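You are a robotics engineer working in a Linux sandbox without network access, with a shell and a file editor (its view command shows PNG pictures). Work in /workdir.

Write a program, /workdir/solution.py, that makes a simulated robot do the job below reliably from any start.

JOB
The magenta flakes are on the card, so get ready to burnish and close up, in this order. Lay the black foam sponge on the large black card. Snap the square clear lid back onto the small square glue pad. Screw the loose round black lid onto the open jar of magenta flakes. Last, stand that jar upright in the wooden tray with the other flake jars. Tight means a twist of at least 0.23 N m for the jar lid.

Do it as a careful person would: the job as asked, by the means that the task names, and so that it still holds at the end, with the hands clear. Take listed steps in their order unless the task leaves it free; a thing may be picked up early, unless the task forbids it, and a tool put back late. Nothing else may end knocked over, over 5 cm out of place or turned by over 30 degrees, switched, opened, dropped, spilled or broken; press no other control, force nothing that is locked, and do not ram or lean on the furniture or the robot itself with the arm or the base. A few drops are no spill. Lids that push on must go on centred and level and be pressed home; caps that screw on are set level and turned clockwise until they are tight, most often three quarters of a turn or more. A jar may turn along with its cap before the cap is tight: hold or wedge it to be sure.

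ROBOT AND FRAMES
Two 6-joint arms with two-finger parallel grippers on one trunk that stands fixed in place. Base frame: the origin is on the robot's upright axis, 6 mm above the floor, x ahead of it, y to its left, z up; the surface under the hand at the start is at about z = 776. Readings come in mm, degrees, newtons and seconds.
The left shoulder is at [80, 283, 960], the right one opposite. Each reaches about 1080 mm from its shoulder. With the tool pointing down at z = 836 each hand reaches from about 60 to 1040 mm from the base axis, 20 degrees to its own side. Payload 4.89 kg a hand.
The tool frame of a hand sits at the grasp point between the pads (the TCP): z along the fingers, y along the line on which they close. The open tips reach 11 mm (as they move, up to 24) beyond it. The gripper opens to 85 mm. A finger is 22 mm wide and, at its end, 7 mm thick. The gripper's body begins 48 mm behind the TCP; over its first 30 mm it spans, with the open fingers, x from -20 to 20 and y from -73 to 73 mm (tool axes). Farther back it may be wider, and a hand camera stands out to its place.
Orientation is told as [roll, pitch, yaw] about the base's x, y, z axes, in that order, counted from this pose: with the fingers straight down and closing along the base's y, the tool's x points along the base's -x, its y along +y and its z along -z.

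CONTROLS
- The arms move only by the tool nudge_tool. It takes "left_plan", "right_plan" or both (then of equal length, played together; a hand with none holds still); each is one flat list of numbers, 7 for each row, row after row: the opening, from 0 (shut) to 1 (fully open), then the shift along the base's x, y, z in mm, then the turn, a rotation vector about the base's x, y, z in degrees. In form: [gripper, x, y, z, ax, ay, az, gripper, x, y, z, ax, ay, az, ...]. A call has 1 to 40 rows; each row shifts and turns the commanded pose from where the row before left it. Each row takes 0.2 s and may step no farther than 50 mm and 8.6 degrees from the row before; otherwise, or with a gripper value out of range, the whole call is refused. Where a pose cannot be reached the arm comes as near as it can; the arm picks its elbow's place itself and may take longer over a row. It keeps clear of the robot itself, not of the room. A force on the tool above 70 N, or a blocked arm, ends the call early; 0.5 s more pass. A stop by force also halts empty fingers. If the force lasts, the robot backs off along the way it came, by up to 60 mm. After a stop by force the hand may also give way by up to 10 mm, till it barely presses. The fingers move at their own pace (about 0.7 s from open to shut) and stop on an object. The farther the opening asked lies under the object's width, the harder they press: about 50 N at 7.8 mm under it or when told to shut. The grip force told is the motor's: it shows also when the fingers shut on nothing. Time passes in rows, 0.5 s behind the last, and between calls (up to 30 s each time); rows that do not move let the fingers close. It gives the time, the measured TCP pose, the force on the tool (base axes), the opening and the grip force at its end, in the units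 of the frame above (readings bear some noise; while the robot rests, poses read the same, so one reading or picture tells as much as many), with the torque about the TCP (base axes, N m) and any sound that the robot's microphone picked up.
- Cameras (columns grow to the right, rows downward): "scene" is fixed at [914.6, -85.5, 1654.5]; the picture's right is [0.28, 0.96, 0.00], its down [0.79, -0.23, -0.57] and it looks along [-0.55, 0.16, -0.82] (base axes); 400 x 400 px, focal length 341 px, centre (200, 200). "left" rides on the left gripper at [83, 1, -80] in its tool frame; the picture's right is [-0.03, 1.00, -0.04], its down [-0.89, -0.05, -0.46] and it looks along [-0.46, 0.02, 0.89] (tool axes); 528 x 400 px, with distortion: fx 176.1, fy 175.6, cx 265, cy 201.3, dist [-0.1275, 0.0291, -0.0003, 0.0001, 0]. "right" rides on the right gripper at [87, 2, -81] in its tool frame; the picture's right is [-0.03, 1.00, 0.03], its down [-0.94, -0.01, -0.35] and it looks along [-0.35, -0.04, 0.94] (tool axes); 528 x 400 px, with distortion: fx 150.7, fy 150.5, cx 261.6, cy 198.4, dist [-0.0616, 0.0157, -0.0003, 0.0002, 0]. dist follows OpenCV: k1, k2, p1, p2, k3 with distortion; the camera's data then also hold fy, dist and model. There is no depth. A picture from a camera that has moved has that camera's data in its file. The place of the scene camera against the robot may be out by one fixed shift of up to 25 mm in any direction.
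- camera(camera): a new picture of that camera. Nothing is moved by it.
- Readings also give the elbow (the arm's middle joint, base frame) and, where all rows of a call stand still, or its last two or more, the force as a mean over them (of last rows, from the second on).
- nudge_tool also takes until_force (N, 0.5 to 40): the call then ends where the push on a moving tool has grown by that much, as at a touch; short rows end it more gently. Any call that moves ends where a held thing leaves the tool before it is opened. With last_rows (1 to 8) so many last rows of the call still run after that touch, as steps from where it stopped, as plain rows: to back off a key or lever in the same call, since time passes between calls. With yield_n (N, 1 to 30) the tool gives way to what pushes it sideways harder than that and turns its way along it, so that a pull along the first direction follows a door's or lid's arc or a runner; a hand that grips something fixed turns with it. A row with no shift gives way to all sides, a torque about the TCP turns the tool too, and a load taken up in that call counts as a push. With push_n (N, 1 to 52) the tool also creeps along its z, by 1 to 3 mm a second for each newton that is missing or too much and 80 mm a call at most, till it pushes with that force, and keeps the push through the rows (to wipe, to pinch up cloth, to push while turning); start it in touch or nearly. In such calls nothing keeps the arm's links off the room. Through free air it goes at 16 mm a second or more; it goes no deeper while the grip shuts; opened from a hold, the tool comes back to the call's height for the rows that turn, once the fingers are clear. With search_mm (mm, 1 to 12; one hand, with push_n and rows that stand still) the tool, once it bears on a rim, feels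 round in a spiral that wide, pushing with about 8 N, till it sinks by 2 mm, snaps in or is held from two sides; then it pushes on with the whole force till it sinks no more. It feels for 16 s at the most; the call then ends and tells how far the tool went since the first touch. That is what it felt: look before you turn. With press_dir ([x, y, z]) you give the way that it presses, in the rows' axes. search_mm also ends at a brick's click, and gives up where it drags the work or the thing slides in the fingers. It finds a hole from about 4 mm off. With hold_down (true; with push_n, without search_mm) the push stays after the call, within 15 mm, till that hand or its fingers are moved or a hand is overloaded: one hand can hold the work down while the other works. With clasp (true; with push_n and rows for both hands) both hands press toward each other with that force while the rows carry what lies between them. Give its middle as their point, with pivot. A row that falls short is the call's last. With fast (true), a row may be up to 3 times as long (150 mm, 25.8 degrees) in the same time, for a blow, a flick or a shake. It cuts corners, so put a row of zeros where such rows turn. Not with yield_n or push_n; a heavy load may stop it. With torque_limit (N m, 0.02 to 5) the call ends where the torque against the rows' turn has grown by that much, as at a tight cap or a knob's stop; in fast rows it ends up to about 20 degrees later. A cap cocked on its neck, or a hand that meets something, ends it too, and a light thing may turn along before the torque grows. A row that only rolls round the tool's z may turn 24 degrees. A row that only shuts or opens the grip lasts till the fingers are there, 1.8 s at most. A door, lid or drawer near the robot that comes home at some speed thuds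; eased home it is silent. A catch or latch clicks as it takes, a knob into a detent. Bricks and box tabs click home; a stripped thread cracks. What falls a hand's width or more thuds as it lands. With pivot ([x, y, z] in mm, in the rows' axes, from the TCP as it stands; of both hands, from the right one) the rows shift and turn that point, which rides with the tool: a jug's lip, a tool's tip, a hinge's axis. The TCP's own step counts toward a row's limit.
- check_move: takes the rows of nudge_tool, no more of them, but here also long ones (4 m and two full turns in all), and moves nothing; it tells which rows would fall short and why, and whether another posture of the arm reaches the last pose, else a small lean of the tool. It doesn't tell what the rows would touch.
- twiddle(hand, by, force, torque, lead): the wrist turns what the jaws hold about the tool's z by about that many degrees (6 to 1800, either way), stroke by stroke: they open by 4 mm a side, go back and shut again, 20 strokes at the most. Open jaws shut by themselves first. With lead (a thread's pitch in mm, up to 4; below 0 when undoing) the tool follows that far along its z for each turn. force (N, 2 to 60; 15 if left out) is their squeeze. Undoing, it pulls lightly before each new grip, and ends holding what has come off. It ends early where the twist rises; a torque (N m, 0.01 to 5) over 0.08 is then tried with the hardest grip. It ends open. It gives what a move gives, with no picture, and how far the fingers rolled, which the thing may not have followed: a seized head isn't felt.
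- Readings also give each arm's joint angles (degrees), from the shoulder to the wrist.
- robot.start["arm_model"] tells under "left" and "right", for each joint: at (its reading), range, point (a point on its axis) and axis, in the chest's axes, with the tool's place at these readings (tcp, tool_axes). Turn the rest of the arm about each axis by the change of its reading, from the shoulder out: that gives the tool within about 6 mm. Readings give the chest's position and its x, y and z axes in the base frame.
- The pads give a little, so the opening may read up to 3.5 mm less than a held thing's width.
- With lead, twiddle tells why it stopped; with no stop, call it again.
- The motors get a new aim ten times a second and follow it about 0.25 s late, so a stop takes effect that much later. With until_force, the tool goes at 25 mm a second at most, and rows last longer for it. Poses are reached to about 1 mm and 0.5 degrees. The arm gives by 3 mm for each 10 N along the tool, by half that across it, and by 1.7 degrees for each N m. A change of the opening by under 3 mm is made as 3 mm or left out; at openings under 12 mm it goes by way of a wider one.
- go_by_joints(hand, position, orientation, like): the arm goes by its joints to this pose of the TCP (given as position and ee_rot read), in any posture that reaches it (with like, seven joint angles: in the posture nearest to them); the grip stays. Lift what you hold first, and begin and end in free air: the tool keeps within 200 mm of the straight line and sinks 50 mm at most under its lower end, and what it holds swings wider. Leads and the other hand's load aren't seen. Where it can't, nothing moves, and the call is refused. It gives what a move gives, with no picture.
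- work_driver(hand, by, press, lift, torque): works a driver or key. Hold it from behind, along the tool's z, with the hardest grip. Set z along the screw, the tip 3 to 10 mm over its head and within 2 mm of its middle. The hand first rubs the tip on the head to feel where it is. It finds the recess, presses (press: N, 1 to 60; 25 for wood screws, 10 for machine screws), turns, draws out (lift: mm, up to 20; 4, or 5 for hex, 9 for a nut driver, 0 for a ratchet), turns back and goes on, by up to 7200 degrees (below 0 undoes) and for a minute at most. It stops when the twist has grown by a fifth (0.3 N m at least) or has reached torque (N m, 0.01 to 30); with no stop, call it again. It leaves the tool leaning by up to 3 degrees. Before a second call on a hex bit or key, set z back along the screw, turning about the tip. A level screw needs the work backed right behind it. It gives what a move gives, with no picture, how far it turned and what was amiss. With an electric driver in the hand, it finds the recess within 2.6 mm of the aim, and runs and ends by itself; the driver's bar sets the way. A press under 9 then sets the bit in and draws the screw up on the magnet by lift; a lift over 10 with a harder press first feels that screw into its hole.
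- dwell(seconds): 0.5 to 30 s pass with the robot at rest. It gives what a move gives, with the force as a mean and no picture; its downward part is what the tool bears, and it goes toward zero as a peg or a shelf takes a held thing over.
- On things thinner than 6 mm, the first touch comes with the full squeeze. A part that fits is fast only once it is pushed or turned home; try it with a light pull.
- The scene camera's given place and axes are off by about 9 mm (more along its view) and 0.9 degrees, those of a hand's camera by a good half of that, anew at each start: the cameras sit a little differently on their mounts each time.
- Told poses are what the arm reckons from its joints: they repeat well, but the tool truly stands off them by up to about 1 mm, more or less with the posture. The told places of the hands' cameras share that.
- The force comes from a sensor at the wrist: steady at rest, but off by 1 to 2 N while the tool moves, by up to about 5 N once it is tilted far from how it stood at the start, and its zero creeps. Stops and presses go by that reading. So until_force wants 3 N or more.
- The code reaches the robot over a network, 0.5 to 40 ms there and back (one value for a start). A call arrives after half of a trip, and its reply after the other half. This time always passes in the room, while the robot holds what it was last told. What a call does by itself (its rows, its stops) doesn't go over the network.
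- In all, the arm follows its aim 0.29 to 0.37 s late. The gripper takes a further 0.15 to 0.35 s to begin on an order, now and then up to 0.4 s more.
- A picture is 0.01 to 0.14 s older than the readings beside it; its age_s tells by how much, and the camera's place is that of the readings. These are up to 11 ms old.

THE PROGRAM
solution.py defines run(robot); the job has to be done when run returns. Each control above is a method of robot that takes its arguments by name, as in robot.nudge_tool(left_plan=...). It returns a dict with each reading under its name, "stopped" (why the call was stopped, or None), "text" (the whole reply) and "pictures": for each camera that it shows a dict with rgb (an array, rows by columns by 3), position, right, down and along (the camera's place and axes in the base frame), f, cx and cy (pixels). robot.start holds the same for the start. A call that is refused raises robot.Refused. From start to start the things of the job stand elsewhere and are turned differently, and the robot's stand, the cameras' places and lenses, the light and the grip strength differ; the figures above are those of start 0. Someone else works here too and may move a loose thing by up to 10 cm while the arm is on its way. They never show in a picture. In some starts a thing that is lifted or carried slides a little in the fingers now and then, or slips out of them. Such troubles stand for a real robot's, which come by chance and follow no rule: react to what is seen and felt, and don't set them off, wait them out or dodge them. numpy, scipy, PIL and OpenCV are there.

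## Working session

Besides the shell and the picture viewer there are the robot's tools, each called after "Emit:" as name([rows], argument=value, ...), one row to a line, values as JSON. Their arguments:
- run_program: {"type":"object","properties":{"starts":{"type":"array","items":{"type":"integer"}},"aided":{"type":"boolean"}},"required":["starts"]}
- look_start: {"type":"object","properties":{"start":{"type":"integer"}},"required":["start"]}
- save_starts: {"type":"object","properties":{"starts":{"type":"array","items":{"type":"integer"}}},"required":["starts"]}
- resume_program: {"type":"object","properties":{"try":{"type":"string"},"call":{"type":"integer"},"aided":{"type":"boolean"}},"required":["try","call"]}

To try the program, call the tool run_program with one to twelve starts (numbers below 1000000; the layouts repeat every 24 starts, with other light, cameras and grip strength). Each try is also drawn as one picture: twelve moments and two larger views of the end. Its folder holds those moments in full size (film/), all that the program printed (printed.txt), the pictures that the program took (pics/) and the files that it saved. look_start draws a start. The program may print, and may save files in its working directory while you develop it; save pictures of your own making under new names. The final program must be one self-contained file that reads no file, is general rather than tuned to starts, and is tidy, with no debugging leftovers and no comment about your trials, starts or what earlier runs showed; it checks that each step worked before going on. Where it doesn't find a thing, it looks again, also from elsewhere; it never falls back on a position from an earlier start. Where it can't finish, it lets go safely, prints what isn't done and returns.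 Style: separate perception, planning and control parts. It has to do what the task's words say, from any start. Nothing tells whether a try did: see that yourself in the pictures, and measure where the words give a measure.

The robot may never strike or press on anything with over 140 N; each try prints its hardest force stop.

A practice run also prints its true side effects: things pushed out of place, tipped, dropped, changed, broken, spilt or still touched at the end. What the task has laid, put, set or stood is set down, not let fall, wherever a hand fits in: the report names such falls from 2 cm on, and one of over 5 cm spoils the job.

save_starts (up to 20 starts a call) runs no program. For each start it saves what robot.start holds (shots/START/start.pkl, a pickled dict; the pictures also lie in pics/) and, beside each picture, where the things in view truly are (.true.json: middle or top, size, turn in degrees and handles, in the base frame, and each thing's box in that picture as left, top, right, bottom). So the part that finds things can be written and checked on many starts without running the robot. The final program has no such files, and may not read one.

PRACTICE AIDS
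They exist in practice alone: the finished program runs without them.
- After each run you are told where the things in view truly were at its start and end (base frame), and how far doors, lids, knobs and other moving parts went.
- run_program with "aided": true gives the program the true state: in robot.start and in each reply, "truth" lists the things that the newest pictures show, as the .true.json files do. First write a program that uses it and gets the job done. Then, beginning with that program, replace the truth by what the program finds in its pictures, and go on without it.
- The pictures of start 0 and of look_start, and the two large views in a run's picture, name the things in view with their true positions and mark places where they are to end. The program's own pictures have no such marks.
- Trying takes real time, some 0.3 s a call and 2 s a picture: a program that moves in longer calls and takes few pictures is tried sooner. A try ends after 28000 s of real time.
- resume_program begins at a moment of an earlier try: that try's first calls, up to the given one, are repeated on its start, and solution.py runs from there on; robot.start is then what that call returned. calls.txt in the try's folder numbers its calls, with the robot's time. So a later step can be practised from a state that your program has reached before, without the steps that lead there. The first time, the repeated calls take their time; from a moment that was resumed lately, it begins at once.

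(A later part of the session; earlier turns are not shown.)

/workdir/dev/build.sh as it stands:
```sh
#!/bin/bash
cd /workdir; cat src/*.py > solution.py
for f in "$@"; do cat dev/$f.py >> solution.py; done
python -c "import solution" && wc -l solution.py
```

Emit:
run_program(starts=[207,65,82,72,74,89,90,91], aided=true)

```text
start 207: the program ran to its end; ended at 235 s after 137 calls; force stops 0; side effects: none; picture: runs/042_start207/film.png
truly, at the start (base frame, mm): burnishing sponge middle [762.0, 290.0, 796.0]; large black card middle [610.0, 5.0, 783.0], its own corners [[497.0, 145.0, 783.0], [506.0, -141.0, 782.0], [722.0, -134.0, 783.0], [713.0, 152.0, 783.0]], 100% lying open; mini stamp pad middle [371.0, -298.0, 787.0], turned -67.0 degrees; wooden jar tray top [338.0, 361.0, 784.0], turned 164.0 degrees; ring stamp middle [583.0, 437.0, 804.0], turned -29.0 degrees; heart stamp middle [635.0, 482.0, 804.0], turned -159.0 degrees; jar lid middle [652.0, 542.0, 803.0], turned -131.0 degrees; soft mop brush middle [529.0, 428.0, 788.0], turned -172.0 degrees; star stamp middle [722.0, 405.0, 804.0], turned -95.0 degrees; jar lid middle [395.0, 373.0, 807.0], turned -163.0 degrees; green flake jar middle [395.0, 373.0, 797.0], turned -163.0 degrees; small dish middle [612.0, 654.0, 794.0], turned -85.0 degrees; paper sheet middle [631.0, 35.0, 782.0], its own corners [[517.0, 169.0, 782.0], [530.0, -110.0, 782.0], [746.0, -100.0, 782.0], [733.0, 179.0, 782.0]], 100% lying open; paper sheet middle [640.0, 34.0, 782.0], its own corners [[526.0, 168.0, 782.0], [539.0, -111.0, 782.0], [755.0, -100.0, 785.0], [742.0, 178.0, 782.0]], 100% lying open; glue pen middle [561.0, -246.0, 788.0], turned -98.0 degrees; pen cap middle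 [608.0, -253.0, 788.0], turned -98.0 degrees
truly, at the end (base frame, mm): burnishing sponge middle [762.0, 290.0, 796.0]; large black card middle [610.0, 5.0, 783.0], its own corners [[497.0, 145.0, 783.0], [506.0, -141.0, 782.0], [722.0, -134.0, 783.0], [713.0, 152.0, 783.0]], 100% lying open; mini stamp pad middle [371.0, -298.0, 787.0], turned -67.0 degrees; magenta flake jar middle [244.0, 213.0, 793.0], turned 140.0 degrees; wooden jar tray top [338.0, 361.0, 784.0], turned 164.0 degrees; pad lid middle [371.0, -298.0, 792.0], turned -67.0 degrees; glue pen middle [561.0, -246.0, 788.0], turned -98.0 degrees; pen cap middle [608.0, -253.0, 788.0], turned -98.0 degrees; jar lid middle [395.0, 373.0, 807.0], turned -163.0 degrees; small dish middle [612.0, 654.0, 794.0], turned -85.0 degrees; ring stamp middle [583.0, 437.0, 804.0], turned -29.0 degrees; soft mop brush middle [529.0, 428.0, 788.0], turned -172.0 degrees; jar lid middle [652.0, 542.0, 803.0], turned -131.0 degrees; jar lid middle [364.0, 6.0, 785.0], turned -93.0 degrees; wooden jar tray middle [338.0, 361.0, 789.0], turned 164.0 degrees; heart stamp middle [635.0, 482.0, 804.0], turned -159.0 degrees
truly, parts that move: window box lid turns from 0 (shut) to 170 (open) degrees: -0 at the start, -0 to -0 on the way, -0 at the end; box flap turns from 0 (shut) to 150 (open) degrees: 88 at the start, 88 to 88 on the way, 88 at the end; box dust tab turns from 95 (shut) to 0 (open) degrees: 0 at the start, 0 to 0 on the way, 0 at the end; heat tool switch slides from 0 (shut) to 14 (open) mm: 0 at the start, 0 to 0 on the way, 0 at the end; dial turns from 0 (shut) to 355 (open) degrees: 0 at the start, 0 to 0 on the way, 0 at the end
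OK ['6.00', '17.82', '17.64'] ['20:17.8']

start 65: the program ran to its end; ended at 246 s after 141 calls; force stops 0; side effects: none; picture: runs/042_start65/film.png
truly, at the start (base frame, mm): burnishing sponge middle [825.0, 190.0, 789.0]; large black card middle [658.0, -86.0, 776.0], its own corners [[553.0, 59.0, 776.0], [547.0, -227.0, 775.0], [763.0, -231.0, 776.0], [769.0, 55.0, 776.0]], 100% lying open; mini stamp pad middle [318.0, -196.0, 780.0], turned -173.0 degrees; magenta flake jar middle [359.0, 171.0, 786.0], turned -60.0 degrees; wooden jar tray top [473.0, 371.0, 777.0], turned 36.0 degrees; jar lid middle [447.0, 319.0, 800.0], turned 69.0 degrees; soft mop brush middle [599.0, 340.0, 781.0], turned -175.0 degrees; green flake jar middle [447.0, 319.0, 790.0], turned 69.0 degrees; jar lid middle [457.0, 393.0, 800.0], turned 19.0 degrees; pen cap middle [643.0, -345.0, 781.0], turned -101.0 degrees; jar lid middle [415.0, 363.0, 800.0], turned -6.0 degrees; glue pen middle [596.0, -335.0, 781.0], turned -101.0 degrees; ring stamp middle [666.0, 344.0, 797.0], turned -35.0 degrees; wooden jar tray middle [473.0, 371.0, 782.0], turned 36.0 degrees; silver flake jar middle [457.0, 393.0, 790.0], turned 19.0 degrees; paper sheet middle [690.0, -59.0, 775.0], its own corners [[583.0, 81.0, 775.0], [581.0, -199.0, 775.0], [797.0, -199.0, 778.0], [798.0, 80.0, 775.0]], 100% lying open
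truly, at the end (base frame, mm): burnishing sponge middle [825.0, 190.0, 789.0]; large black card middle [658.0, -86.0, 776.0], its own corners [[553.0, 59.0, 776.0], [547.0, -227.0, 775.0], [763.0, -231.0, 776.0], [769.0, 55.0, 776.0]], 100% lying open; mini stamp pad middle [318.0, -196.0, 780.0], turned -173.0 degrees; magenta flake jar middle [359.0, 171.0, 786.0], turned -60.0 degrees; wooden jar tray top [473.0, 371.0, 777.0], turned 36.0 degrees; pad lid middle [318.0, -196.0, 785.0], turned -172.0 degrees; jar lid middle [412.0, -73.0, 778.0], turned -96.0 degrees; jar lid middle [457.0, 393.0, 800.0], turned 19.0 degrees; jar lid middle [415.0, 363.0, 800.0], turned -6.0 degrees; gold flake jar middle [415.0, 363.0, 790.0], turned -6.0 degrees; glue pen middle [596.0, -335.0, 781.0], turned -101.0 degrees; wooden jar tray middle [473.0, 371.0, 782.0], turned 36.0 degrees; jar lid middle [447.0, 319.0, 800.0], turned 69.0 degrees; small dish middle [693.0, 555.0, 787.0], turned -41.0 degrees; pen cap middle [643.0, -345.0, 781.0], turned -101.0 degrees; paper sheet middle [681.0, -58.0, 775.0], its own corners [[574.0, 82.0, 775.0], [572.0, -197.0, 775.0], [788.0, -198.0, 775.0], [790.0, 81.0, 775.0]], 100% lying open
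truly, parts that move: box dust tab turns from 95 (shut) to 0 (open) degrees: 0 at the start, 0 to 0 on the way, 0 at the end; window box lid turns from 0 (shut) to 170 (open) degrees: -0 at the start, -0 to -0 on the way, -0 at the end; box flap turns from 0 (shut) to 150 (open) degrees: 88 at the start, 88 to 88 on the way, 88 at the end; kitchen scale tare button slides from 0 (shut) to 2 (open) mm: -0 at the start, -0 to -0 on the way, -0 at the end
OK ['7.55', '18.98', '17.79'] ['20:17.4', '32:28.6', '44:40.S']

start 82: the program ran to its end; ended at 267 s after 144 calls; force stops 0; side effects: none; picture: runs/042_start82/film.png
truly, at the start (base frame, mm): burnishing sponge middle [789.0, 223.0, 791.0]; large black card middle [644.0, -66.0, 779.0], its own corners [[528.0, 71.0, 778.0], [544.0, -215.0, 778.0], [760.0, -202.0, 779.0], [743.0, 83.0, 779.0]], 100% lying open; mini stamp pad middle [401.0, -366.0, 783.0], turned 54.0 degrees; magenta flake jar middle [481.0, -122.0, 789.0], turned 103.0 degrees; wooden jar tray top [436.0, 270.0, 780.0], turned 68.0 degrees; glue pen middle [601.0, -318.0, 784.0], turned -96.0 degrees; pad lid middle [400.0, -306.0, 782.0], turned -118.0 degrees; pen cap middle [649.0, -325.0, 784.0], turned -96.0 degrees; jar lid middle [442.0, 211.0, 803.0], turned 101.0 degrees; green flake jar middle [442.0, 211.0, 793.0], turned 101.0 degrees; jar lid middle [398.0, -72.0, 781.0], turned -91.0 degrees; jar lid middle [392.0, 231.0, 803.0], turned 26.0 degrees; jar lid middle [411.0, 280.0, 803.0], turned 51.0 degrees; ring stamp middle [640.0, 292.0, 800.0], turned -74.0 degrees; wooden jar tray middle [436.0, 270.0, 785.0], turned 68.0 degrees; soft mop brush middle [551.0, 354.0, 784.0], turned -8.0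 degrees
truly, at the end (base frame, mm): burnishing sponge middle [789.0, 223.0, 791.0]; large black card middle [644.0, -66.0, 779.0], its own corners [[528.0, 71.0, 778.0], [544.0, -215.0, 778.0], [760.0, -202.0, 779.0], [743.0, 83.0, 779.0]], 100% lying open; mini stamp pad middle [404.0, -370.0, 783.0], turned 53.0 degrees; magenta flake jar middle [481.0, -122.0, 789.0], turned 103.0 degrees; wooden jar tray top [436.0, 270.0, 780.0], turned 68.0 degrees; pad lid middle [404.0, -370.0, 788.0], turned -126.0 degrees; glue pen middle [601.0, -318.0, 784.0], turned -96.0 degrees; pen cap middle [649.0, -325.0, 784.0], turned -96.0 degrees; small dish middle [621.0, 568.0, 790.0], turned -126.0 degrees; jar lid middle [398.0, -72.0, 781.0], turned -91.0 degrees; card blank middle [600.0, -622.0, 776.0], its own corners [[524.0, -571.0, 776.0], [527.0, -676.0, 776.0], [675.0, -672.0, 776.0], [672.0, -567.0, 776.0]], 100% lying open; jar lid middle [666.0, 475.0, 799.0], turned -104.0 degrees; empty jar middle [666.0, 475.0, 789.0], turned -104.0 degrees; jar lid middle [411.0, 280.0, 803.0], turned 51.0 degrees; soft mop brush middle [551.0, 354.0, 784.0], turned -8.0 degrees; wooden jar tray middle [436.0, 270.0, 785.0], turned 68.0 degrees
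truly, parts that move: box dust tab turns from 95 (shut) to 0 (open) degrees: 0 at the start, 0 to 0 on the way, 0 at the end; window box lid turns from 0 (shut) to 170 (open) degrees: -0 at the start, -0 to -0 on the way, -0 at the end; box flap turns from 0 (shut) to 150 (open) degrees: 88 at the start, 88 to 88 on the way, 88 at the end; kitchen scale tare button slides from 0 (shut) to 2 (open) mm: -0 at the start, -0 to -0 on the way, -0 at the end; dial turns from 0 (shut) to 355 (open) degrees: 0 at the start, 0 to 0 on the way, 0 at the end; heat tool switch slides from 0 (shut) to 14 (open) mm: 0 at the start, 0 to 0 on the way, 0 at the end
OK ['8.95', '18.86', '17.73'] ['20:15.9', '32:30.6', '44:41.5', '54:49.7S']

start 72: the program ran to its end; ended at 241 s after 140 calls; force stops 0; side effects: none; picture: runs/042_start72/film.png
truly, at the start (base frame, mm): burnishing sponge middle [742.0, 281.0, 789.0]; large black card middle [610.0, -14.0, 776.0], its own corners [[487.0, 117.0, 776.0], [517.0, -167.0, 776.0], [732.0, -145.0, 777.0], [702.0, 140.0, 776.0]], 100% lying open; mini stamp pad middle [311.0, -191.0, 781.0], turned 52.0 degrees; magenta flake jar middle [365.0, 173.0, 787.0], turned 146.0 degrees; wooden jar tray top [311.0, 327.0, 777.0], turned -176.0 degrees; glue pen middle [579.0, -268.0, 782.0], turned -93.0 degrees; pen cap middle [627.0, -272.0, 782.0], turned -93.0 degrees; heart stamp middle [630.0, 373.0, 798.0], turned -110.0 degrees; star stamp middle [720.0, 476.0, 798.0], turned -137.0 degrees; ring stamp middle [544.0, 421.0, 798.0], turned -71.0 degrees; small non-stick sheet middle [789.0, -290.0, 776.0], its own corners [[825.0, -201.0, 776.0], [694.0, -274.0, 776.0], [753.0, -379.0, 776.0], [884.0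, -306.0, 776.0]], 100% lying open; pad lid middle [374.0, -281.0, 780.0], turned -123.0 degrees; blister tray middle [734.0, 278.0, 784.0], turned -77.0 degrees; paper sheet middle [629.0, 17.0, 776.0], its own corners [[505.0, 143.0, 776.0], [539.0, -134.0, 776.0], [753.0, -109.0, 776.0], [720.0, 169.0, 776.0]], 100% lying open; jar lid middle [619.0, 544.0, 797.0], turned -48.0 degrees; paper sheet middle [638.0, 17.0, 776.0], its own corners [[514.0, 143.0, 776.0], [548.0, -135.0, 776.0], [762.0, -109.0, 779.0], [729.0, 168.0, 776.0]], 100% lying open
truly, at the end (base frame, mm): burnishing sponge middle [742.0, 281.0, 789.0]; large black card middle [610.0, -14.0, 776.0], its own corners [[487.0, 117.0, 776.0], [517.0, -167.0, 776.0], [732.0, -145.0, 777.0], [702.0, 140.0, 776.0]], 100% lying open; mini stamp pad middle [312.0, -191.0, 781.0], turned 54.0 degrees; magenta flake jar middle [365.0, 173.0, 787.0], turned 146.0 degrees; wooden jar tray top [311.0, 327.0, 777.0], turned -176.0 degrees; pad lid middle [312.0, -191.0, 785.0], turned -37.0 degrees; jar lid middle [364.0, -31.0, 779.0], turned -89.0 degrees; glue pen middle [579.0, -268.0, 782.0], turned -93.0 degrees; ring stamp middle [544.0, 421.0, 798.0], turned -71.0 degrees; jar lid middle [361.0, 357.0, 801.0], turned -143.0 degrees; soft mop brush middle [497.0, 402.0, 781.0], turned -6.0 degrees; pen cap middle [627.0, -272.0, 782.0], turned -93.0 degrees; jar lid middle [364.0, 304.0, 801.0], turned 142.0 degrees; wooden jar tray middle [311.0, 327.0, 782.0], turned -176.0 degrees; jar lid middle [312.0, 300.0, 801.0], turned 167.0 degrees; heart stamp middle [630.0, 373.0, 798.0], turned -110.0 degrees
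truly, parts that move: box dust tab turns from 95 (shut) to 0 (open) degrees: 0 at the start, 0 to 0 on the way, 0 at the end; window box lid turns from 0 (shut) to 170 (open) degrees: -0 at the start, -0 to -0 on the way, -0 at the end; box flap turns from 0 (shut) to 150 (open) degrees: 88 at the start, 88 to 88 on the way, 88 at the end; kitchen scale tare button slides from 0 (shut) to 2 (open) mm: -0 at the start, -0 to -0 on the way, -0 at the end; dial turns from 0 (shut) to 355 (open) degrees: 0 at the start, 0 to 0 on the way, 0 at the end; heat tool switch slides from 0 (shut) to 14 (open) mm: 0 at the start, 0 to 0 on the way, 0 at the end
OK ['8.57', '17.50', '17.28'] ['20:33.4']

start 74: the program ran to its end; ended at 243 s after 139 calls; force stops 0; side effects: none; picture: runs/042_start74/film.png
truly, at the start (base frame, mm): burnishing sponge middle [901.0, 171.0, 790.0]; large black card middle [772.0, -125.0, 777.0], its own corners [[649.0, 5.0, 777.0], [681.0, -279.0, 777.0], [895.0, -255.0, 777.0], [863.0, 29.0, 777.0]], 100% lying open; mini stamp pad middle [435.0, -264.0, 782.0], turned 168.0 degrees; magenta flake jar middle [448.0, 103.0, 788.0], turned 122.0 degrees; wooden jar tray top [423.0, 369.0, 778.0], turned -115.0 degrees; glue pen middle [744.0, -379.0, 783.0], turned -93.0 degrees; pen cap middle [792.0, -383.0, 783.0], turned -93.0 degrees; soft mop brush middle [656.0, 290.0, 782.0], turned -6.0 degrees; ring stamp middle [724.0, 223.0, 799.0], turned -25.0 degrees; jar lid middle [448.0, 358.0, 802.0], turned -132.0 degrees; pad lid middle [524.0, -374.0, 780.0], turned -30.0 degrees; jar lid middle [470.0, 405.0, 802.0], turned -157.0 degrees; wooden jar tray middle [423.0, 369.0, 783.0], turned -115.0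 degrees; heart stamp middle [742.0, 343.0, 799.0], turned -124.0 degrees; jar lid middle [421.0, 428.0, 802.0], turned -82.0 degrees; jar lid middle [527.0, -144.0, 780.0], turned -88.0 degrees
truly, at the end (base frame, mm): burnishing sponge middle [901.0, 171.0, 790.0]; large black card middle [772.0, -125.0, 777.0], its own corners [[649.0, 5.0, 777.0], [681.0, -279.0, 777.0], [895.0, -255.0, 777.0], [863.0, 29.0, 777.0]], 100% lying open; mini stamp pad middle [435.0, -264.0, 782.0], turned 168.0 degrees; magenta flake jar middle [448.0, 103.0, 788.0], turned 122.0 degrees; wooden jar tray top [423.0, 369.0, 778.0], turned -115.0 degrees; pad lid middle [435.0, -264.0, 786.0], turned -11.0 degrees; jar lid middle [527.0, -144.0, 780.0], turned -88.0 degrees; jar lid middle [421.0, 428.0, 802.0], turned -82.0 degrees; jar lid middle [470.0, 405.0, 802.0], turned -157.0 degrees; jar lid middle [448.0, 358.0, 802.0], turned -132.0 degrees; wooden jar tray middle [423.0, 369.0, 783.0], turned -115.0 degrees; glue pen middle [744.0, -379.0, 783.0], turned -93.0 degrees; pen cap middle [792.0, -383.0, 783.0], turned -93.0 degrees; paper sheet middle [791.0, -94.0, 776.0], its own corners [[666.0, 31.0, 776.0], [702.0, -246.0, 776.0], [916.0, -219.0, 776.0], [881.0, 59.0, 776.0]], 100% lying open; paper sheet middle [800.0, -94.0, 777.0], its own corners [[676.0, 31.0, 777.0], [711.0, -247.0, 777.0], [925.0, -219.0, 780.0], [890.0, 58.0, 777.0]], 100% lying open; jar lid middle [777.0, 433.0, 798.0], turned -115.0 degrees
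truly, parts that move: box dust tab turns from 95 (shut) to 0 (open) degrees: -0 at the start, -0 to -0 on the way, -0 at the end; window box lid turns from 0 (shut) to 170 (open) degrees: -0 at the start, -0 to -0 on the way, -0 at the end; box flap turns from 0 (shut) to 150 (open) degrees: 88 at the start, 88 to 88 on the way, 88 at the end; kitchen scale tare button slides from 0 (shut) to 2 (open) mm: -0 at the start, -0 to -0 on the way, -0 at the end
OK ['7.03', '19.06', '17.99'] ['20:15.9', '32:24.6S']

start 89: the program ran to its end; ended at 242 s after 139 calls; force stops 0; side effects: none; picture: runs/042_start89/film.png
truly, at the start (base frame, mm): burnishing sponge middle [825.0, 190.0, 789.0]; large black card middle [658.0, -86.0, 776.0], its own corners [[553.0, 59.0, 776.0], [547.0, -227.0, 775.0], [763.0, -231.0, 776.0], [769.0, 55.0, 776.0]], 100% lying open; mini stamp pad middle [318.0, -196.0, 780.0], turned -173.0 degrees; magenta flake jar middle [359.0, 171.0, 786.0], turned -60.0 degrees; wooden jar tray top [473.0, 371.0, 777.0], turned 36.0 degrees; soft mop brush middle [599.0, 340.0, 781.0], turned -175.0 degrees; ring stamp middle [666.0, 344.0, 797.0], turned -35.0 degrees; jar lid middle [447.0, 319.0, 800.0], turned 69.0 degrees; glue pen middle [596.0, -335.0, 781.0], turned -101.0 degrees; pen cap middle [643.0, -345.0, 781.0], turned -101.0 degrees; wooden jar tray middle [473.0, 371.0, 782.0], turned 36.0 degrees; jar lid middle [457.0, 393.0, 800.0], turned 19.0 degrees; jar lid middle [415.0, 363.0, 800.0], turned -6.0 degrees; heart stamp middle [716.0, 380.0, 797.0], turned -139.0 degrees; silver flake jar middle [457.0, 393.0, 790.0], turned 19.0 degrees; gold flake jar middle [415.0, 363.0, 790.0], turned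 -6.0 degrees
truly, at the end (base frame, mm): burnishing sponge middle [825.0, 190.0, 789.0]; large black card middle [658.0, -86.0, 776.0], its own corners [[553.0, 59.0, 776.0], [547.0, -227.0, 775.0], [763.0, -231.0, 776.0], [769.0, 55.0, 776.0]], 100% lying open; mini stamp pad middle [318.0, -195.0, 780.0], turned -173.0 degrees; magenta flake jar middle [359.0, 171.0, 786.0], turned -60.0 degrees; wooden jar tray top [473.0, 371.0, 777.0], turned 36.0 degrees; pad lid middle [318.0, -195.0, 785.0], turned -173.0 degrees; jar lid middle [412.0, -73.0, 778.0], turned -96.0 degrees; jar lid middle [457.0, 393.0, 800.0], turned 19.0 degrees; jar lid middle [415.0, 363.0, 800.0], turned -6.0 degrees; glue pen middle [596.0, -335.0, 781.0], turned -101.0 degrees; wooden jar tray middle [473.0, 371.0, 782.0], turned 36.0 degrees; jar lid middle [447.0, 319.0, 800.0], turned 69.0 degrees; green flake jar middle [447.0, 319.0, 790.0], turned 69.0 degrees; small dish middle [693.0, 555.0, 787.0], turned -41.0 degrees; pen cap middle [643.0, -345.0, 781.0], turned -101.0 degrees; paper sheet middle [681.0, -58.0, 775.0], its own corners [[574.0, 82.0, 775.0], [572.0, -197.0, 775.0], [788.0, -198.0, 775.0], [790.0, 81.0, 775.0]], 100% lying open
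truly, parts that move: box dust tab turns from 95 (shut) to 0 (open) degrees: 0 at the start, 0 to 0 on the way, 0 at the end; window box lid turns from 0 (shut) to 170 (open) degrees: -0 at the start, -0 to -0 on the way, -0 at the end; box flap turns from 0 (shut) to 150 (open) degrees: 88 at the start, 88 to 88 on the way, 88 at the end; kitchen scale tare button slides from 0 (shut) to 2 (open) mm: -0 at the start, -0 to -0 on the way, -0 at the end
OK ['5.44', '19.09', '18.05'] ['20:10.5S']

start 90: the program ran to its end; ended at 242 s after 137 calls; force stops 0; side effects: none; picture: runs/042_start90/film.png
truly, at the start (base frame, mm): burnishing sponge middle [772.0, 398.0, 791.0]; large black card middle [665.0, 93.0, 778.0], its own corners [[532.0, 214.0, 778.0], [585.0, -67.0, 778.0], [797.0, -27.0, 778.0], [744.0, 254.0, 778.0]], 100% lying open; mini stamp pad middle [358.0, -213.0, 783.0], turned 129.0 degrees; magenta flake jar middle [439.0, 154.0, 789.0], turned -144.0 degrees; wooden jar tray top [387.0, 379.0, 779.0], turned 162.0 degrees; ring stamp middle [607.0, 422.0, 799.0], turned -39.0 degrees; jar lid middle [445.0, 388.0, 802.0], turned -165.0 degrees; soft mop brush middle [520.0, 498.0, 783.0], turned -164.0 degrees; pad lid middle [449.0, -175.0, 781.0], turned -118.0 degrees; glue pen middle [655.0, -162.0, 783.0], turned -89.0 degrees; jar lid middle [428.0, 337.0, 802.0], turned 120.0 degrees; gold flake jar middle [428.0, 337.0, 793.0], turned 120.0 degrees; pen cap middle [704.0, -162.0, 784.0], turned -89.0 degrees; heart stamp middle [609.0, 583.0, 799.0], turned -74.0 degrees; jar lid middle [379.0, 353.0, 802.0], turned 145.0 degrees; wooden jar tray middle [387.0, 379.0, 784.0], turned 162.0 degrees
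truly, at the end (base frame, mm): burnishing sponge middle [772.0, 398.0, 791.0]; large black card middle [665.0, 93.0, 778.0], its own corners [[532.0, 214.0, 778.0], [585.0, -67.0, 778.0], [797.0, -27.0, 778.0], [744.0, 254.0, 778.0]], 100% lying open; mini stamp pad middle [358.0, -213.0, 783.0], turned 129.0 degrees; magenta flake jar middle [439.0, 154.0, 789.0], turned -144.0 degrees; pad lid middle [358.0, -213.0, 787.0], turned -51.0 degrees; soft mop brush middle [520.0, 498.0, 783.0], turned -164.0 degrees; heart stamp middle [609.0, 583.0, 799.0], turned -74.0 degrees; jar lid middle [445.0, 388.0, 802.0], turned -165.0 degrees; small dish middle [565.0, 736.0, 790.0], turned -129.0 degrees; jar lid middle [619.0, 649.0, 798.0], turned -120.0 degrees; jar lid middle [422.0, 56.0, 781.0], turned -84.0 degrees; wooden jar tray middle [387.0, 379.0, 784.0], turned 162.0 degrees; jar lid middle [379.0, 353.0, 802.0], turned 145.0 degrees; glue pen middle [655.0, -162.0, 783.0], turned -89.0 degrees; jar lid middle [428.0, 337.0, 802.0], turned 120.0 degrees; ring stamp middle [607.0, 422.0, 799.0], turned -39.0 degrees
truly, parts that move: window box lid turns from 0 (shut) to 170 (open) degrees: -0 at the start, -0 to -0 on the way, -0 at the end; box dust tab turns from 95 (shut) to 0 (open) degrees: -0 at the start, -0 to -0 on the way, -0 at the end; box flap turns from 0 (shut) to 150 (open) degrees: 88 at the start, 88 to 88 on the way, 88 at the end; dial turns from 0 (shut) to 355 (open) degrees: 0 at the start, 0 to 0 on the way, 0 at the end; heat tool switch slides from 0 (shut) to 14 (open) mm: 0 at the start, 0 to 0 on the way, 0 at the end; embosser lever turns from -14 (shut) to 1 (open) degrees: -14 at the start, -14 to -14 on the way, -14 at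 the end
OK ['6.86', '19.14', '17.92'] ['20:16.8', '32:25.5S']

start 91: the program ran to its end; ended at 246 s after 141 calls; force stops 0; side effects: none; picture: runs/042_start91/film.png
truly, at the start (base frame, mm): burnishing sponge middle [841.0, 282.0, 805.0]; large black card middle [731.0, -22.0, 792.0], its own corners [[600.0, 99.0, 792.0], [650.0, -182.0, 792.0], [863.0, -144.0, 793.0], [812.0, 138.0, 792.0]], 100% lying open; mini stamp pad middle [416.0, -181.0, 797.0], turned 129.0 degrees; magenta flake jar middle [450.0, 50.0, 803.0], turned -107.0 degrees; wooden jar tray top [493.0, 224.0, 793.0], turned -66.0 degrees; pad lid middle [506.0, -283.0, 796.0], turned -131.0 degrees; jar lid middle [496.0, 283.0, 817.0], turned -108.0 degrees; jar lid middle [517.0, 235.0, 817.0], turned -83.0 degrees; ring stamp middle [664.0, 303.0, 814.0], turned -62.0 degrees; jar lid middle [488.0, -58.0, 795.0], turned -84.0 degrees; soft mop brush middle [588.0, 384.0, 798.0], turned -2.0 degrees; silver flake jar middle [517.0, 235.0, 807.0], turned -83.0 degrees; jar lid middle [447.0, 261.0, 817.0], turned -33.0 degrees; green flake jar middle [447.0, 261.0, 807.0], turned -33.0 degrees; wooden jar tray middle [493.0, 224.0, 798.0], turned -66.0 degrees; heart stamp middle [664.0, 440.0, 814.0], turned -133.0 degrees
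truly, at the end (base frame, mm): burnishing sponge middle [841.0, 282.0, 805.0]; large black card middle [731.0, -22.0, 792.0], its own corners [[600.0, 99.0, 792.0], [650.0, -182.0, 792.0], [863.0, -144.0, 793.0], [812.0, 138.0, 792.0]], 100% lying open; mini stamp pad middle [416.0, -181.0, 797.0], turned 129.0 degrees; magenta flake jar middle [450.0, 50.0, 803.0], turned -107.0 degrees; wooden jar tray top [493.0, 224.0, 793.0], turned -66.0 degrees; pad lid middle [416.0, -181.0, 801.0], turned -51.0 degrees; jar lid middle [488.0, -58.0, 795.0], turned -84.0 degrees; glue pen middle [720.0, -278.0, 798.0], turned -89.0 degrees; kitchen scale middle [588.0, 813.0, 798.0], turned -82.0 degrees; jar lid middle [690.0, 521.0, 813.0], turned -108.0 degrees; heart stamp middle [664.0, 440.0, 814.0], turned -133.0 degrees; soft mop brush middle [588.0, 384.0, 798.0], turned -2.0 degrees; jar lid middle [496.0, 283.0, 817.0], turned -108.0 degrees; pen cap middle [768.0, -278.0, 798.0], turned -89.0 degrees; jar lid middle [447.0, 261.0, 817.0], turned -33.0 degrees; green flake jar middle [447.0, 261.0, 807.0], turned -33.0 degrees
truly, parts that move: window box lid turns from 0 (shut) to 170 (open) degrees: -0 at the start, -0 to -0 on the way, -0 at the end; box dust tab turns from 95 (shut) to 0 (open) degrees: 0 at the start, 0 to 0 on the way, 0 at the end; box flap turns from 0 (shut) to 150 (open) degrees: 88 at the start, 88 to 88 on the way, 88 at the end; kitchen scale tare button slides from 0 (shut) to 2 (open) mm: -0 at the start, -0 to -0 on the way, -0 at the end; dial turns from 0 (shut) to 355 (open) degrees: 0 at the start, 0 to 0 on the way, 0 at the end; heat tool switch slides from 0 (shut) to 14 (open) mm: 0 at the start, 0 to 0 on the way, 0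 at the end
OK ['7.09', '19.31', '18.19'] ['20:13.6S']
```

```bash
cd /workdir && dev/build.sh && cp -r src dev/src_v7 && grep -c "DEV HOOK\|pickle\|truth" solution.py; awk 'length>120' solution.py; md5sum solution.py; python -m pyflakes solution.py 2>&1 | head -3
```

```text
1483 solution.py
0
17c38a44eef3abc63182402bc1f62508  solution.py
python3.13: No module named pyflakes
```

Emit:
run_program(starts=[212,213,214,215,216,217,218,219,220,221,222,223])

```text
start 212: the program ran to its end; ended at 535 s after 303 calls; force stops 0; side effects: none; picture: runs/043_start212/film.png
truly, at the start (base frame, mm): burnishing sponge middle [826.0, 216.0, 797.0]; large black card middle [669.0, -67.0, 784.0], its own corners [[559.0, 74.0, 784.0], [564.0, -212.0, 784.0], [780.0, -208.0, 784.0], [775.0, 78.0, 784.0]], 100% lying open; mini stamp pad middle [384.0, 14.0, 789.0], turned 17.0 degrees; magenta flake jar middle [318.0, 79.0, 795.0], turned 114.0 degrees; wooden jar tray top [368.0, 423.0, 785.0], turned -40.0 degrees; pen cap middle [665.0, -326.0, 790.0], turned -98.0 degrees; glue pen middle [617.0, -318.0, 790.0], turned -98.0 degrees; soft mop brush middle [593.0, 356.0, 789.0], turned -11.0 degrees; ring stamp middle [690.0, 286.0, 806.0], turned -38.0 degrees; small non-stick sheet middle [825.0, -358.0, 783.0], its own corners [[868.0, -272.0, 783.0], [731.0, -334.0, 783.0], [781.0, -443.0, 783.0], [918.0, -381.0, 783.0]], 100% lying open; heart stamp middle [679.0, 358.0, 806.0], turned -89.0 degrees; paper sheet middle [700.0, -39.0, 784.0], its own corners [[588.0, 97.0, 784.0], [597.0, -182.0, 784.0], [813.0, -175.0, 787.0], [804.0, 104.0, 784.0]], 100% lying open; paper sheet middle [692.0, -38.0, 783.0], its own corners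 [[579.0, 98.0, 783.0], [588.0, -181.0, 783.0], [804.0, -174.0, 783.0], [795.0, 105.0, 783.0]], 100% lying open; jar lid middle [385.0, 444.0, 809.0], turned -57.0 degrees; wooden jar tray middle [368.0, 423.0, 790.0], turned -40.0 degrees; non-stick sheet middle [931.0, -334.0, 784.0], its own corners [[878.0, -184.0, 791.0], [796.0, -419.0, 784.0], [985.0, -485.0, 783.0], [1067.0, -249.0, 783.0]], 100% lying open
truly, at the end (base frame, mm): burnishing sponge middle [672.0, -71.0, 797.0]; large black card middle [669.0, -67.0, 784.0], its own corners [[559.0, 74.0, 784.0], [564.0, -212.0, 784.0], [780.0, -208.0, 784.0], [775.0, 78.0, 784.0]], 100% lying open; mini stamp pad middle [384.0, 14.0, 789.0], turned 17.0 degrees; wooden jar tray top [368.0, 423.0, 785.0], turned -40.0 degrees; jar lid middle [346.0, 477.0, 809.0], turned -82.0 degrees; jar lid middle [386.0, 444.0, 809.0], turned -57.0 degrees; jar lid middle [311.0, 436.0, 809.0], turned -7.0 degrees; wooden jar tray middle [368.0, 423.0, 790.0], turned -40.0 degrees; jar lid middle [390.0, 388.0, 809.0], turned -94.0 degrees; card blank middle [604.0, -621.0, 782.0], its own corners [[530.0, -568.0, 782.0], [529.0, -673.0, 782.0], [677.0, -674.0, 782.0], [678.0, -569.0, 782.0]], 100% lying open; card blank middle [601.0, -751.0, 782.0], its own corners [[534.0, -689.0, 782.0], [520.0, -793.0, 782.0], [667.0, -813.0, 782.0], [681.0, -709.0, 782.0]], 100% lying open; small dish middle [683.0, 575.0, 796.0], turned -107.0 degrees; soft mop brush middle [593.0, 356.0, 789.0], turned -11.0 degrees; jar lid middle [729.0, 473.0, 805.0], turned -128.0 degrees; empty jar middle [729.0, 473.0, 795.0], turned -128.0 degrees; glue pen middle [617.0, -318.0, 790.0], turned -98.0 degrees
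truly, parts that move: window box lid turns from 0 (shut) to 170 (open) degrees: -0 at the start, -0 to -0 on the way, -0 at the end; box dust tab turns from 95 (shut) to 0 (open) degrees: 0 at the start, 0 to 0 on the way, 0 at the end; box flap turns from 0 (shut) to 150 (open) degrees: 88 at the start, 88 to 88 on the way, 88 at the end; dial turns from 0 (shut) to 355 (open) degrees: 0 at the start, 0 to 0 on the way, 0 at the end; kitchen scale tare button slides from 0 (shut) to 2 (open) mm: -0 at the start, -0 to -0 on the way, -0 at the end
Done: look over the bench.
Done: lay the sponge on the card.
Done: snap the clear lid onto the glue pad.
The jar's lid is turned to 0.38 N m.
Done: screw the black lid onto the jar.
Done: stand the jar in the tray.
The job is done.

start 213: the program ran to its end; ended at 579 s after 312 calls; force stops 0; side effects: none; picture: runs/043_start213/film.png
truly, at the start (base frame, mm): burnishing sponge middle [736.0, 318.0, 789.0]; large black card middle [617.0, 18.0, 776.0], its own corners [[489.0, 143.0, 776.0], [532.0, -140.0, 776.0], [745.0, -107.0, 776.0], [703.0, 175.0, 776.0]], 100% lying open; mini stamp pad middle [474.0, -304.0, 781.0], turned -178.0 degrees; magenta flake jar middle [315.0, -89.0, 787.0], turned -110.0 degrees; wooden jar tray top [263.0, 316.0, 777.0], turned 96.0 degrees; glue pen middle [598.0, -238.0, 781.0], turned -91.0 degrees; ring stamp middle [582.0, 373.0, 798.0], turned -91.0 degrees; blister tray middle [729.0, 315.0, 784.0], turned -74.0 degrees; pen cap middle [647.0, -239.0, 782.0], turned -91.0 degrees; pad lid middle [396.0, -243.0, 779.0], turned -65.0 degrees; star stamp middle [667.0, 440.0, 798.0], turned -31.0 degrees; box dust tab middle [836.0, 318.0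, 791.0], turned to 0.0 degrees (shut 95.0, open 0.0); heart stamp middle [564.0, 458.0, 798.0], turned -80.0 degrees; soft mop brush middle [488.0, 428.0, 781.0], turned -165.0 degrees; paper sheet middle [645.0, 50.0, 776.0], its own corners [[515.0, 170.0, 776.0], [561.0, -106.0, 776.0], [774.0, -70.0, 779.0], [728.0, 205.0, 776.0]], 100% lying open; paper sheet middle [636.0, 50.0, 775.0], its own corners [[506.0, 170.0, 775.0], [552.0, -106.0, 775.0], [765.0, -70.0, 775.0], [719.0, 205.0, 775.0]], 100% lying open
truly, at the end (base frame, mm): burnishing sponge middle [616.0, 20.0, 789.0]; large black card middle [617.0, 18.0, 776.0], its own corners [[489.0, 143.0, 776.0], [532.0, -140.0, 776.0], [745.0, -107.0, 776.0], [703.0, 175.0, 776.0]], 100% lying open; mini stamp pad middle [471.0, -302.0, 781.0], turned -179.0 degrees; wooden jar tray top [263.0, 316.0, 777.0], turned 96.0 degrees; jar lid middle [583.0, 561.0, 796.0], turned -44.0 degrees; heart stamp middle [564.0, 458.0, 798.0], turned -80.0 degrees; soft mop brush middle [488.0, 428.0, 781.0], turned -165.0 degrees; card blank middle [625.0, -540.0, 773.0], its own corners [[545.0, -497.0, 773.0], [557.0, -601.0, 773.0], [704.0, -583.0, 773.0], [692.0, -479.0, 773.0]], 100% lying open; card blank middle [638.0, -669.0, 773.0], its own corners [[565.0, -617.0, 773.0], [564.0, -722.0, 773.0], [712.0, -722.0, 773.0], [713.0, -617.0, 773.0]], 100% lying open; jar lid middle [271.0, 355.0, 801.0], turned -100.0 degrees; ring stamp middle [582.0, 373.0, 798.0], turned -91.0 degrees; star stamp middle [667.0, 440.0, 798.0], turned -31.0 degrees; pad lid middle [471.0, -302.0, 785.0], turned -88.0 degrees; wooden jar tray middle [263.0, 316.0, 782.0], turned 96.0 degrees; jar lid middle [236.0, 313.0, 800.0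], turned 79.0 degrees; card blank middle [652.0, -804.0, 773.0], its own corners [[573.0, -759.0, 773.0], [584.0, -863.0, 773.0], [731.0, -848.0, 773.0], [721.0, -744.0, 773.0]], 100% lying open
truly, parts that move: box dust tab turns from 95 (shut) to 0 (open) degrees: 0 at the start, 0 to 0 on the way, 0 at the end; window box lid turns from 0 (shut) to 170 (open) degrees: -0 at the start, -0 to -0 on the way, -0 at the end; box flap turns from 0 (shut) to 150 (open) degrees: 88 at the start, 88 to 88 on the way, 88 at the end; kitchen scale tare button slides from 0 (shut) to 2 (open) mm: -0 at the start, -0 to -0 on the way, -0 at the end; dial turns from 0 (shut) to 355 (open) degrees: 0 at the start, 0 to 0 on the way, 0 at the end; heat tool switch slides from 0 (shut) to 14 (open) mm: 0 at the start, 0 to 0 on the way, 0 at the end; embosser lever turns from -14 (shut) to 1 (open) degrees: -14 at the start, -14 to -14 on the way, -14 at the end
Done: look over the bench.
Done: lay the sponge on the card.
Done: snap the clear lid onto the glue pad.
The jar's lid is turned to 0.40 N m.
Done: screw the black lid onto the jar.
Done: stand the jar in the tray.
The job is done.

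start 214: the program ran to its end; ended at 544 s after 304 calls; force stops 0; side effects: none; picture: runs/043_start214/film.png
truly, at the start (base frame, mm): burnishing sponge middle [781.0, 350.0, 796.0]; large black card middle [661.0, 50.0, 783.0], its own corners [[534.0, 176.0, 783.0], [575.0, -107.0, 783.0], [789.0, -76.0, 783.0], [748.0, 207.0, 783.0]], 100% lying open; mini stamp pad middle [417.0, -148.0, 787.0], turned -91.0 degrees; magenta flake jar middle [387.0, 169.0, 793.0], turned -91.0 degrees; wooden jar tray top [358.0, 437.0, 784.0], turned -151.0 degrees; ring stamp middle [616.0, 426.0, 804.0], turned -65.0 degrees; soft mop brush middle [532.0, 461.0, 788.0], turned -3.0 degrees; jar lid middle [416.0, 438.0, 807.0], turned 167.0 degrees; glue pen middle [641.0, -205.0, 788.0], turned -91.0 degrees; jar lid middle [371.0, 413.0, 807.0], turned -168.0 degrees; gold flake jar middle [416.0, 438.0, 797.0], turned 167.0 degrees; pad lid middle [436.0, -228.0, 786.0], turned -48.0 degrees; pen cap middle [689.0, -207.0, 789.0], turned -91.0 degrees; silver flake jar middle [371.0, 413.0, 797.0], turned -168.0 degrees; jar lid middle [390.0, 485.0, 807.0], turned -118.0 degrees; heart stamp middle [619.0, 524.0, 804.0], turned -132.0 degrees
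truly, at the end (base frame, mm): burnishing sponge middle [660.0, 49.0, 796.0]; large black card middle [661.0, 50.0, 783.0], its own corners [[534.0, 176.0, 783.0], [575.0, -107.0, 783.0], [789.0, -76.0, 783.0], [748.0, 207.0, 783.0]], 100% lying open; mini stamp pad middle [417.0, -148.0, 787.0], turned -92.0 degrees; wooden jar tray top [358.0, 437.0, 784.0], turned -151.0 degrees; jar lid middle [390.0, 485.0, 807.0], turned -118.0 degrees; jar lid middle [416.0, 438.0, 807.0], turned 167.0 degrees; jar lid middle [371.0, 413.0, 807.0], turned -168.0 degrees; jar lid middle [317.0, 430.0, 807.0], turned -71.0 degrees; wooden jar tray middle [358.0, 437.0, 789.0], turned -151.0 degrees; soft mop brush middle [532.0, 461.0, 788.0], turned -3.0 degrees; small dish middle [599.0, 694.0, 795.0], turned -109.0 degrees; heart stamp middle [619.0, 524.0, 804.0], turned -132.0 degrees; jar lid middle [645.0, 600.0, 803.0], turned -28.0 degrees; empty jar middle [645.0, 600.0, 793.0], turned -28.0 degrees; ring stamp middle [616.0, 426.0, 804.0], turned -65.0 degrees; kitchen scale tare button middle [467.0, 875.0, 799.0], slid to -0.0 (shut 0.0, open 2.0)
truly, parts that move: window box lid turns from 0 (shut) to 170 (open) degrees: -0 at the start, -0 to -0 on the way, -0 at the end; box flap turns from 0 (shut) to 150 (open) degrees: 88 at the start, 88 to 88 on the way, 88 at the end; box dust tab turns from 95 (shut) to 0 (open) degrees: -0 at the start, -0 to -0 on the way, -0 at the end; kitchen scale tare button slides from 0 (shut) to 2 (open) mm: -0 at the start, -0 to -0 on the way, -0 at the end; heat tool switch slides from 0 (shut) to 14 (open) mm: 0 at the start, 0 to 0 on the way, 0 at the end; dial turns from 0 (shut) to 355 (open) degrees: 0 at the start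, 0 to 0 on the way, 0 at the end
Done: look over the bench.
Done: lay the sponge on the card.
Done: snap the clear lid onto the glue pad.
The jar's lid is turned to 0.39 N m.
Done: screw the black lid onto the jar.
Done: stand the jar in the tray.
The job is done.

start 215: the program ran to its end; ended at 528 s after 304 calls; force stops 0; side effects: none; picture: runs/043_start215/film.png
truly, at the start (base frame, mm): burnishing sponge middle [771.0, 303.0, 794.0]; large black card middle [641.0, 8.0, 781.0], its own corners [[518.0, 138.0, 781.0], [549.0, -146.0, 780.0], [763.0, -122.0, 781.0], [732.0, 162.0, 781.0]], 100% lying open; mini stamp pad middle [327.0, -93.0, 785.0], turned 118.0 degrees; magenta flake jar middle [452.0, -78.0, 791.0], turned 146.0 degrees; wooden jar tray top [359.0, 325.0, 782.0], turned 136.0 degrees; ring stamp middle [634.0, 377.0, 802.0], turned -97.0 degrees; glue pen middle [611.0, -246.0, 786.0], turned -93.0 degrees; soft mop brush middle [528.0, 423.0, 786.0], turned -168.0 degrees; jar lid middle [415.0, 308.0, 805.0], turned 169.0 degrees; pen cap middle [659.0, -250.0, 787.0], turned -93.0 degrees; heart stamp middle [651.0, 430.0, 802.0], turned -49.0 degrees; pad lid middle [408.0, -245.0, 784.0], turned -39.0 degrees; green flake jar middle [415.0, 308.0, 795.0], turned 169.0 degrees; jar lid middle [378.0, 270.0, 805.0], turned 94.0 degrees; jar lid middle [396.0, -10.0, 783.0], turned -88.0 degrees; gold flake jar middle [378.0, 269.0, 795.0], turned 94.0 degrees
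truly, at the end (base frame, mm): burnishing sponge middle [641.0, 7.0, 794.0]; large black card middle [641.0, 8.0, 781.0], its own corners [[518.0, 138.0, 781.0], [549.0, -146.0, 780.0], [763.0, -122.0, 781.0], [732.0, 162.0, 781.0]], 100% lying open; mini stamp pad middle [328.0, -94.0, 785.0], turned 118.0 degrees; wooden jar tray top [359.0, 325.0, 782.0], turned 136.0 degrees; small dish middle [608.0, 651.0, 793.0], turned -103.0 degrees; jar lid middle [639.0, 566.0, 801.0], turned -51.0 degrees; jar lid middle [340.0, 359.0, 805.0], turned -100.0 degrees; card blank middle [625.0, -550.0, 778.0], its own corners [[547.0, -503.0, 778.0], [555.0, -608.0, 778.0], [703.0, -596.0, 778.0], [694.0, -491.0, 778.0]], 100% lying open; soft mop brush middle [528.0, 423.0, 786.0], turned -168.0 degrees; card blank middle [633.0, -679.0, 778.0], its own corners [[562.0, -624.0, 778.0], [557.0, -729.0, 778.0], [705.0, -735.0, 778.0], [709.0, -630.0, 778.0]], 100% lying open; jar lid middle [415.0, 308.0, 805.0], turned 169.0 degrees; wooden jar tray middle [359.0, 325.0, 787.0], turned 136.0 degrees; jar lid middle [340.0, 305.0, 805.0], turned 119.0 degrees; heart stamp middle [651.0, 430.0, 802.0], turned -49.0 degrees; ring stamp middle [634.0, 377.0, 802.0], turned -97.0 degrees; jar lid middle [378.0, 270.0, 805.0], turned 94.0 degrees
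truly, parts that move: window box lid turns from 0 (shut) to 170 (open) degrees: -0 at the start, -0 to -0 on the way, -0 at the end; box dust tab turns from 95 (shut) to 0 (open) degrees: 0 at the start, 0 to 0 on the way, 0 at the end; box flap turns from 0 (shut) to 150 (open) degrees: 88 at the start, 88 to 88 on the way, 88 at the end; kitchen scale tare button slides from 0 (shut) to 2 (open) mm: -0 at the start, -0 to -0 on the way, -0 at the end; heat tool switch slides from 0 (shut) to 14 (open) mm: 0 at the start, 0 to 0 on the way, 0 at the end
Done: look over the bench.
Done: lay the sponge on the card.
Done: snap the clear lid onto the glue pad.
The jar's lid is turned to 0.38 N m.
Done: screw the black lid onto the jar.
Done: stand the jar in the tray.
The job is done.

start 216: the program ran to its end; ended at 525 s after 286 calls; force stops 0; side effects: none; picture: runs/043_start216/film.png
truly, at the start (base frame, mm): burnishing sponge middle [742.0, 281.0, 789.0]; large black card middle [610.0, -14.0, 776.0], its own corners [[487.0, 117.0, 776.0], [517.0, -167.0, 776.0], [732.0, -145.0, 777.0], [702.0, 140.0, 776.0]], 100% lying open; mini stamp pad middle [311.0, -191.0, 781.0], turned 52.0 degrees; magenta flake jar middle [365.0, 173.0, 787.0], turned 146.0 degrees; wooden jar tray top [311.0, 327.0, 777.0], turned -176.0 degrees; heart stamp middle [630.0, 373.0, 798.0], turned -110.0 degrees; blister tray middle [734.0, 278.0, 784.0], turned -77.0 degrees; star stamp middle [720.0, 476.0, 798.0], turned -137.0 degrees; ring stamp middle [544.0, 421.0, 798.0], turned -71.0 degrees; box dust tab middle [848.0, 323.0, 791.0], turned to -0.0 degrees (shut 95.0, open 0.0); glue pen middle [579.0, -268.0, 782.0], turned -93.0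 degrees; jar lid middle [619.0, 544.0, 797.0], turned -48.0 degrees; pen cap middle [627.0, -272.0, 782.0], turned -93.0 degrees; soft mop brush middle [497.0, 402.0, 781.0], turned -6.0 degrees; empty jar middle [619.0, 544.0, 787.0], turned -48.0 degrees; box flap middle [953.0, 318.0, 806.0], turned to 88.0 degrees (shut 0.0, open 150.0)
truly, at the end (base frame, mm): burnishing sponge middle [612.0, -17.0, 789.0]; large black card middle [610.0, -14.0, 776.0], its own corners [[487.0, 117.0, 776.0], [517.0, -167.0, 776.0], [732.0, -145.0, 777.0], [702.0, 140.0, 776.0]], 100% lying open; mini stamp pad middle [311.0, -192.0, 781.0], turned 52.0 degrees; wooden jar tray top [311.0, 327.0, 777.0], turned -176.0 degrees; small dish middle [561.0, 617.0, 788.0], turned -140.0 degrees; card blank middle [591.0, -571.0, 774.0], its own corners [[514.0, -524.0, 774.0], [521.0, -629.0, 774.0], [669.0, -618.0, 774.0], [661.0, -513.0, 774.0]], 100% lying open; jar lid middle [619.0, 544.0, 797.0], turned -48.0 degrees; ring stamp middle [544.0, 421.0, 798.0], turned -71.0 degrees; jar lid middle [361.0, 357.0, 801.0], turned -143.0 degrees; card blank middle [599.0, -701.0, 774.0], its own corners [[528.0, -645.0, 774.0], [523.0, -750.0, 774.0], [670.0, -757.0, 774.0], [675.0, -652.0, 774.0]], 100% lying open; soft mop brush middle [497.0, 402.0, 781.0], turned -6.0 degrees; dial middle [662.0, 709.0, 821.0], turned to 0.0 degrees (shut 0.0, open 355.0); kitchen timer middle [662.0, 709.0, 791.0], turned -108.0 degrees; jar lid middle [271.0, 338.0, 801.0], turned -70.0 degrees; jar lid middle [364.0, 304.0, 801.0], turned 142.0 degrees; wooden jar tray middle [311.0, 327.0, 782.0], turned -176.0 degrees
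truly, parts that move: box dust tab turns from 95 (shut) to 0 (open) degrees: -0 at the start, -0 to -0 on the way, -0 at the end; box flap turns from 0 (shut) to 150 (open) degrees: 88 at the start, 88 to 88 on the way, 88 at the end; window box lid turns from 0 (shut) to 170 (open) degrees: -0 at the start, -0 to -0 on the way, -0 at the end; kitchen scale tare button slides from 0 (shut) to 2 (open) mm: -0 at the start, -0 to -0 on the way, -0 at the end; dial turns from 0 (shut) to 355 (open) degrees: 0 at the start, 0 to 0 on the way, 0 at the end; heat tool switch slides from 0 (shut) to 14 (open) mm: 0 at the start, 0 to 0 on the way, 0 at the end
Done: look over the bench.
Done: lay the sponge on the card.
Done: snap the clear lid onto the glue pad.
The jar's lid is turned to 0.38 N m.
Done: screw the black lid onto the jar.
Done: stand the jar in the tray.
The job is done.

start 217: the program ran to its end; ended at 530 s after 306 calls; force stops 0; side effects: none; picture: runs/043_start217/film.png
truly, at the start (base frame, mm): burnishing sponge middle [756.0, 257.0, 802.0]; large black card middle [611.0, -31.0, 789.0], its own corners [[495.0, 105.0, 789.0], [512.0, -180.0, 788.0], [727.0, -168.0, 789.0], [711.0, 118.0, 789.0]], 100% lying open; mini stamp pad middle [255.0, -130.0, 793.0], turned 27.0 degrees; magenta flake jar middle [375.0, 69.0, 799.0], turned -110.0 degrees; wooden jar tray top [388.0, 374.0, 790.0], turned 177.0 degrees; star stamp middle [704.0, 438.0, 810.0], turned -56.0 degrees; ring stamp middle [603.0, 372.0, 810.0], turned -23.0 degrees; heart stamp middle [587.0, 440.0, 810.0], turned -137.0 degrees; jar lid middle [651.0, 520.0, 809.0], turned -81.0 degrees; glue pen middle [569.0, -284.0, 794.0], turned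 -96.0 degrees; paper sheet middle [632.0, -1.0, 788.0], its own corners [[514.0, 130.0, 788.0], [535.0, -149.0, 788.0], [750.0, -133.0, 788.0], [729.0, 146.0, 788.0]], 100% lying open; soft mop brush middle [520.0, 389.0, 794.0], turned -170.0 degrees; paper sheet middle [641.0, -2.0, 788.0], its own corners [[523.0, 129.0, 788.0], [544.0, -149.0, 788.0], [759.0, -133.0, 791.0], [738.0, 145.0, 788.0]], 100% lying open; pen cap middle [617.0, -290.0, 794.0], turned -96.0 degrees; blister tray middle [749.0, 255.0, 797.0], turned -79.0 degrees; small dish middle [599.0, 599.0, 800.0], turned -115.0 degrees
truly, at the end (base frame, mm): burnishing sponge middle [612.0, -34.0, 802.0]; large black card middle [611.0, -31.0, 789.0], its own corners [[495.0, 105.0, 789.0], [512.0, -180.0, 788.0], [727.0, -168.0, 789.0], [711.0, 118.0, 789.0]], 100% lying open; mini stamp pad middle [255.0, -130.0, 793.0], turned 27.0 degrees; wooden jar tray top [388.0, 374.0, 790.0], turned 177.0 degrees; card blank middle [568.0, -587.0, 786.0], its own corners [[492.0, -537.0, 786.0], [495.0, -642.0, 786.0], [643.0, -638.0, 786.0], [640.0, -533.0, 786.0]], 100% lying open; jar lid middle [441.0, 398.0, 813.0], turned -150.0 degrees; small dish middle [599.0, 599.0, 800.0], turned -115.0 degrees; jar lid middle [350.0, 389.0, 813.0], turned -81.0 degrees; card blank middle [570.0, -717.0, 786.0], its own corners [[501.0, -658.0, 786.0], [491.0, -763.0, 786.0], [639.0, -777.0, 786.0], [648.0, -672.0, 786.0]], 100% lying open; dial middle [630.0, 711.0, 834.0], turned to 0.0 degrees (shut 0.0, open 355.0); wooden jar tray middle [388.0, 374.0, 795.0], turned 177.0 degrees; heart stamp middle [587.0, 440.0, 810.0], turned -137.0 degrees; jar lid middle [386.0, 347.0, 813.0], turned 160.0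 degrees; jar lid middle [438.0, 344.0, 813.0], turned 135.0 degrees; kitchen timer middle [630.0, 711.0, 803.0], turned -57.0 degrees; jar lid middle [651.0, 520.0, 809.0], turned -81.0 degrees
truly, parts that move: box dust tab turns from 95 (shut) to 0 (open) degrees: 0 at the start, 0 to 0 on the way, 0 at the end; window box lid turns from 0 (shut) to 170 (open) degrees: -0 at the start, -0 to -0 on the way, -0 at the end; box flap turns from 0 (shut) to 150 (open) degrees: 88 at the start, 88 to 88 on the way, 88 at the end; dial turns from 0 (shut) to 355 (open) degrees: 0 at the start, 0 to 0 on the way, 0 at the end; kitchen scale tare button slides from 0 (shut) to 2 (open) mm: -0 at the start, -0 to -0 on the way, -0 at the end; heat tool switch slides from 0 (shut) to 14 (open) mm: 0 at the start, 0 to 0 on the way, 0 at the end
Done: look over the bench.
Done: lay the sponge on the card.
Done: snap the clear lid onto the glue pad.
The jar's lid is turned to 0.38 N m.
Done: screw the black lid onto the jar.
Done: stand the jar in the tray.
The job is done.

start 218: the program ran to its end; ended at 549 s after 304 calls; force stops 0; side effects: none; picture: runs/043_start218/film.png
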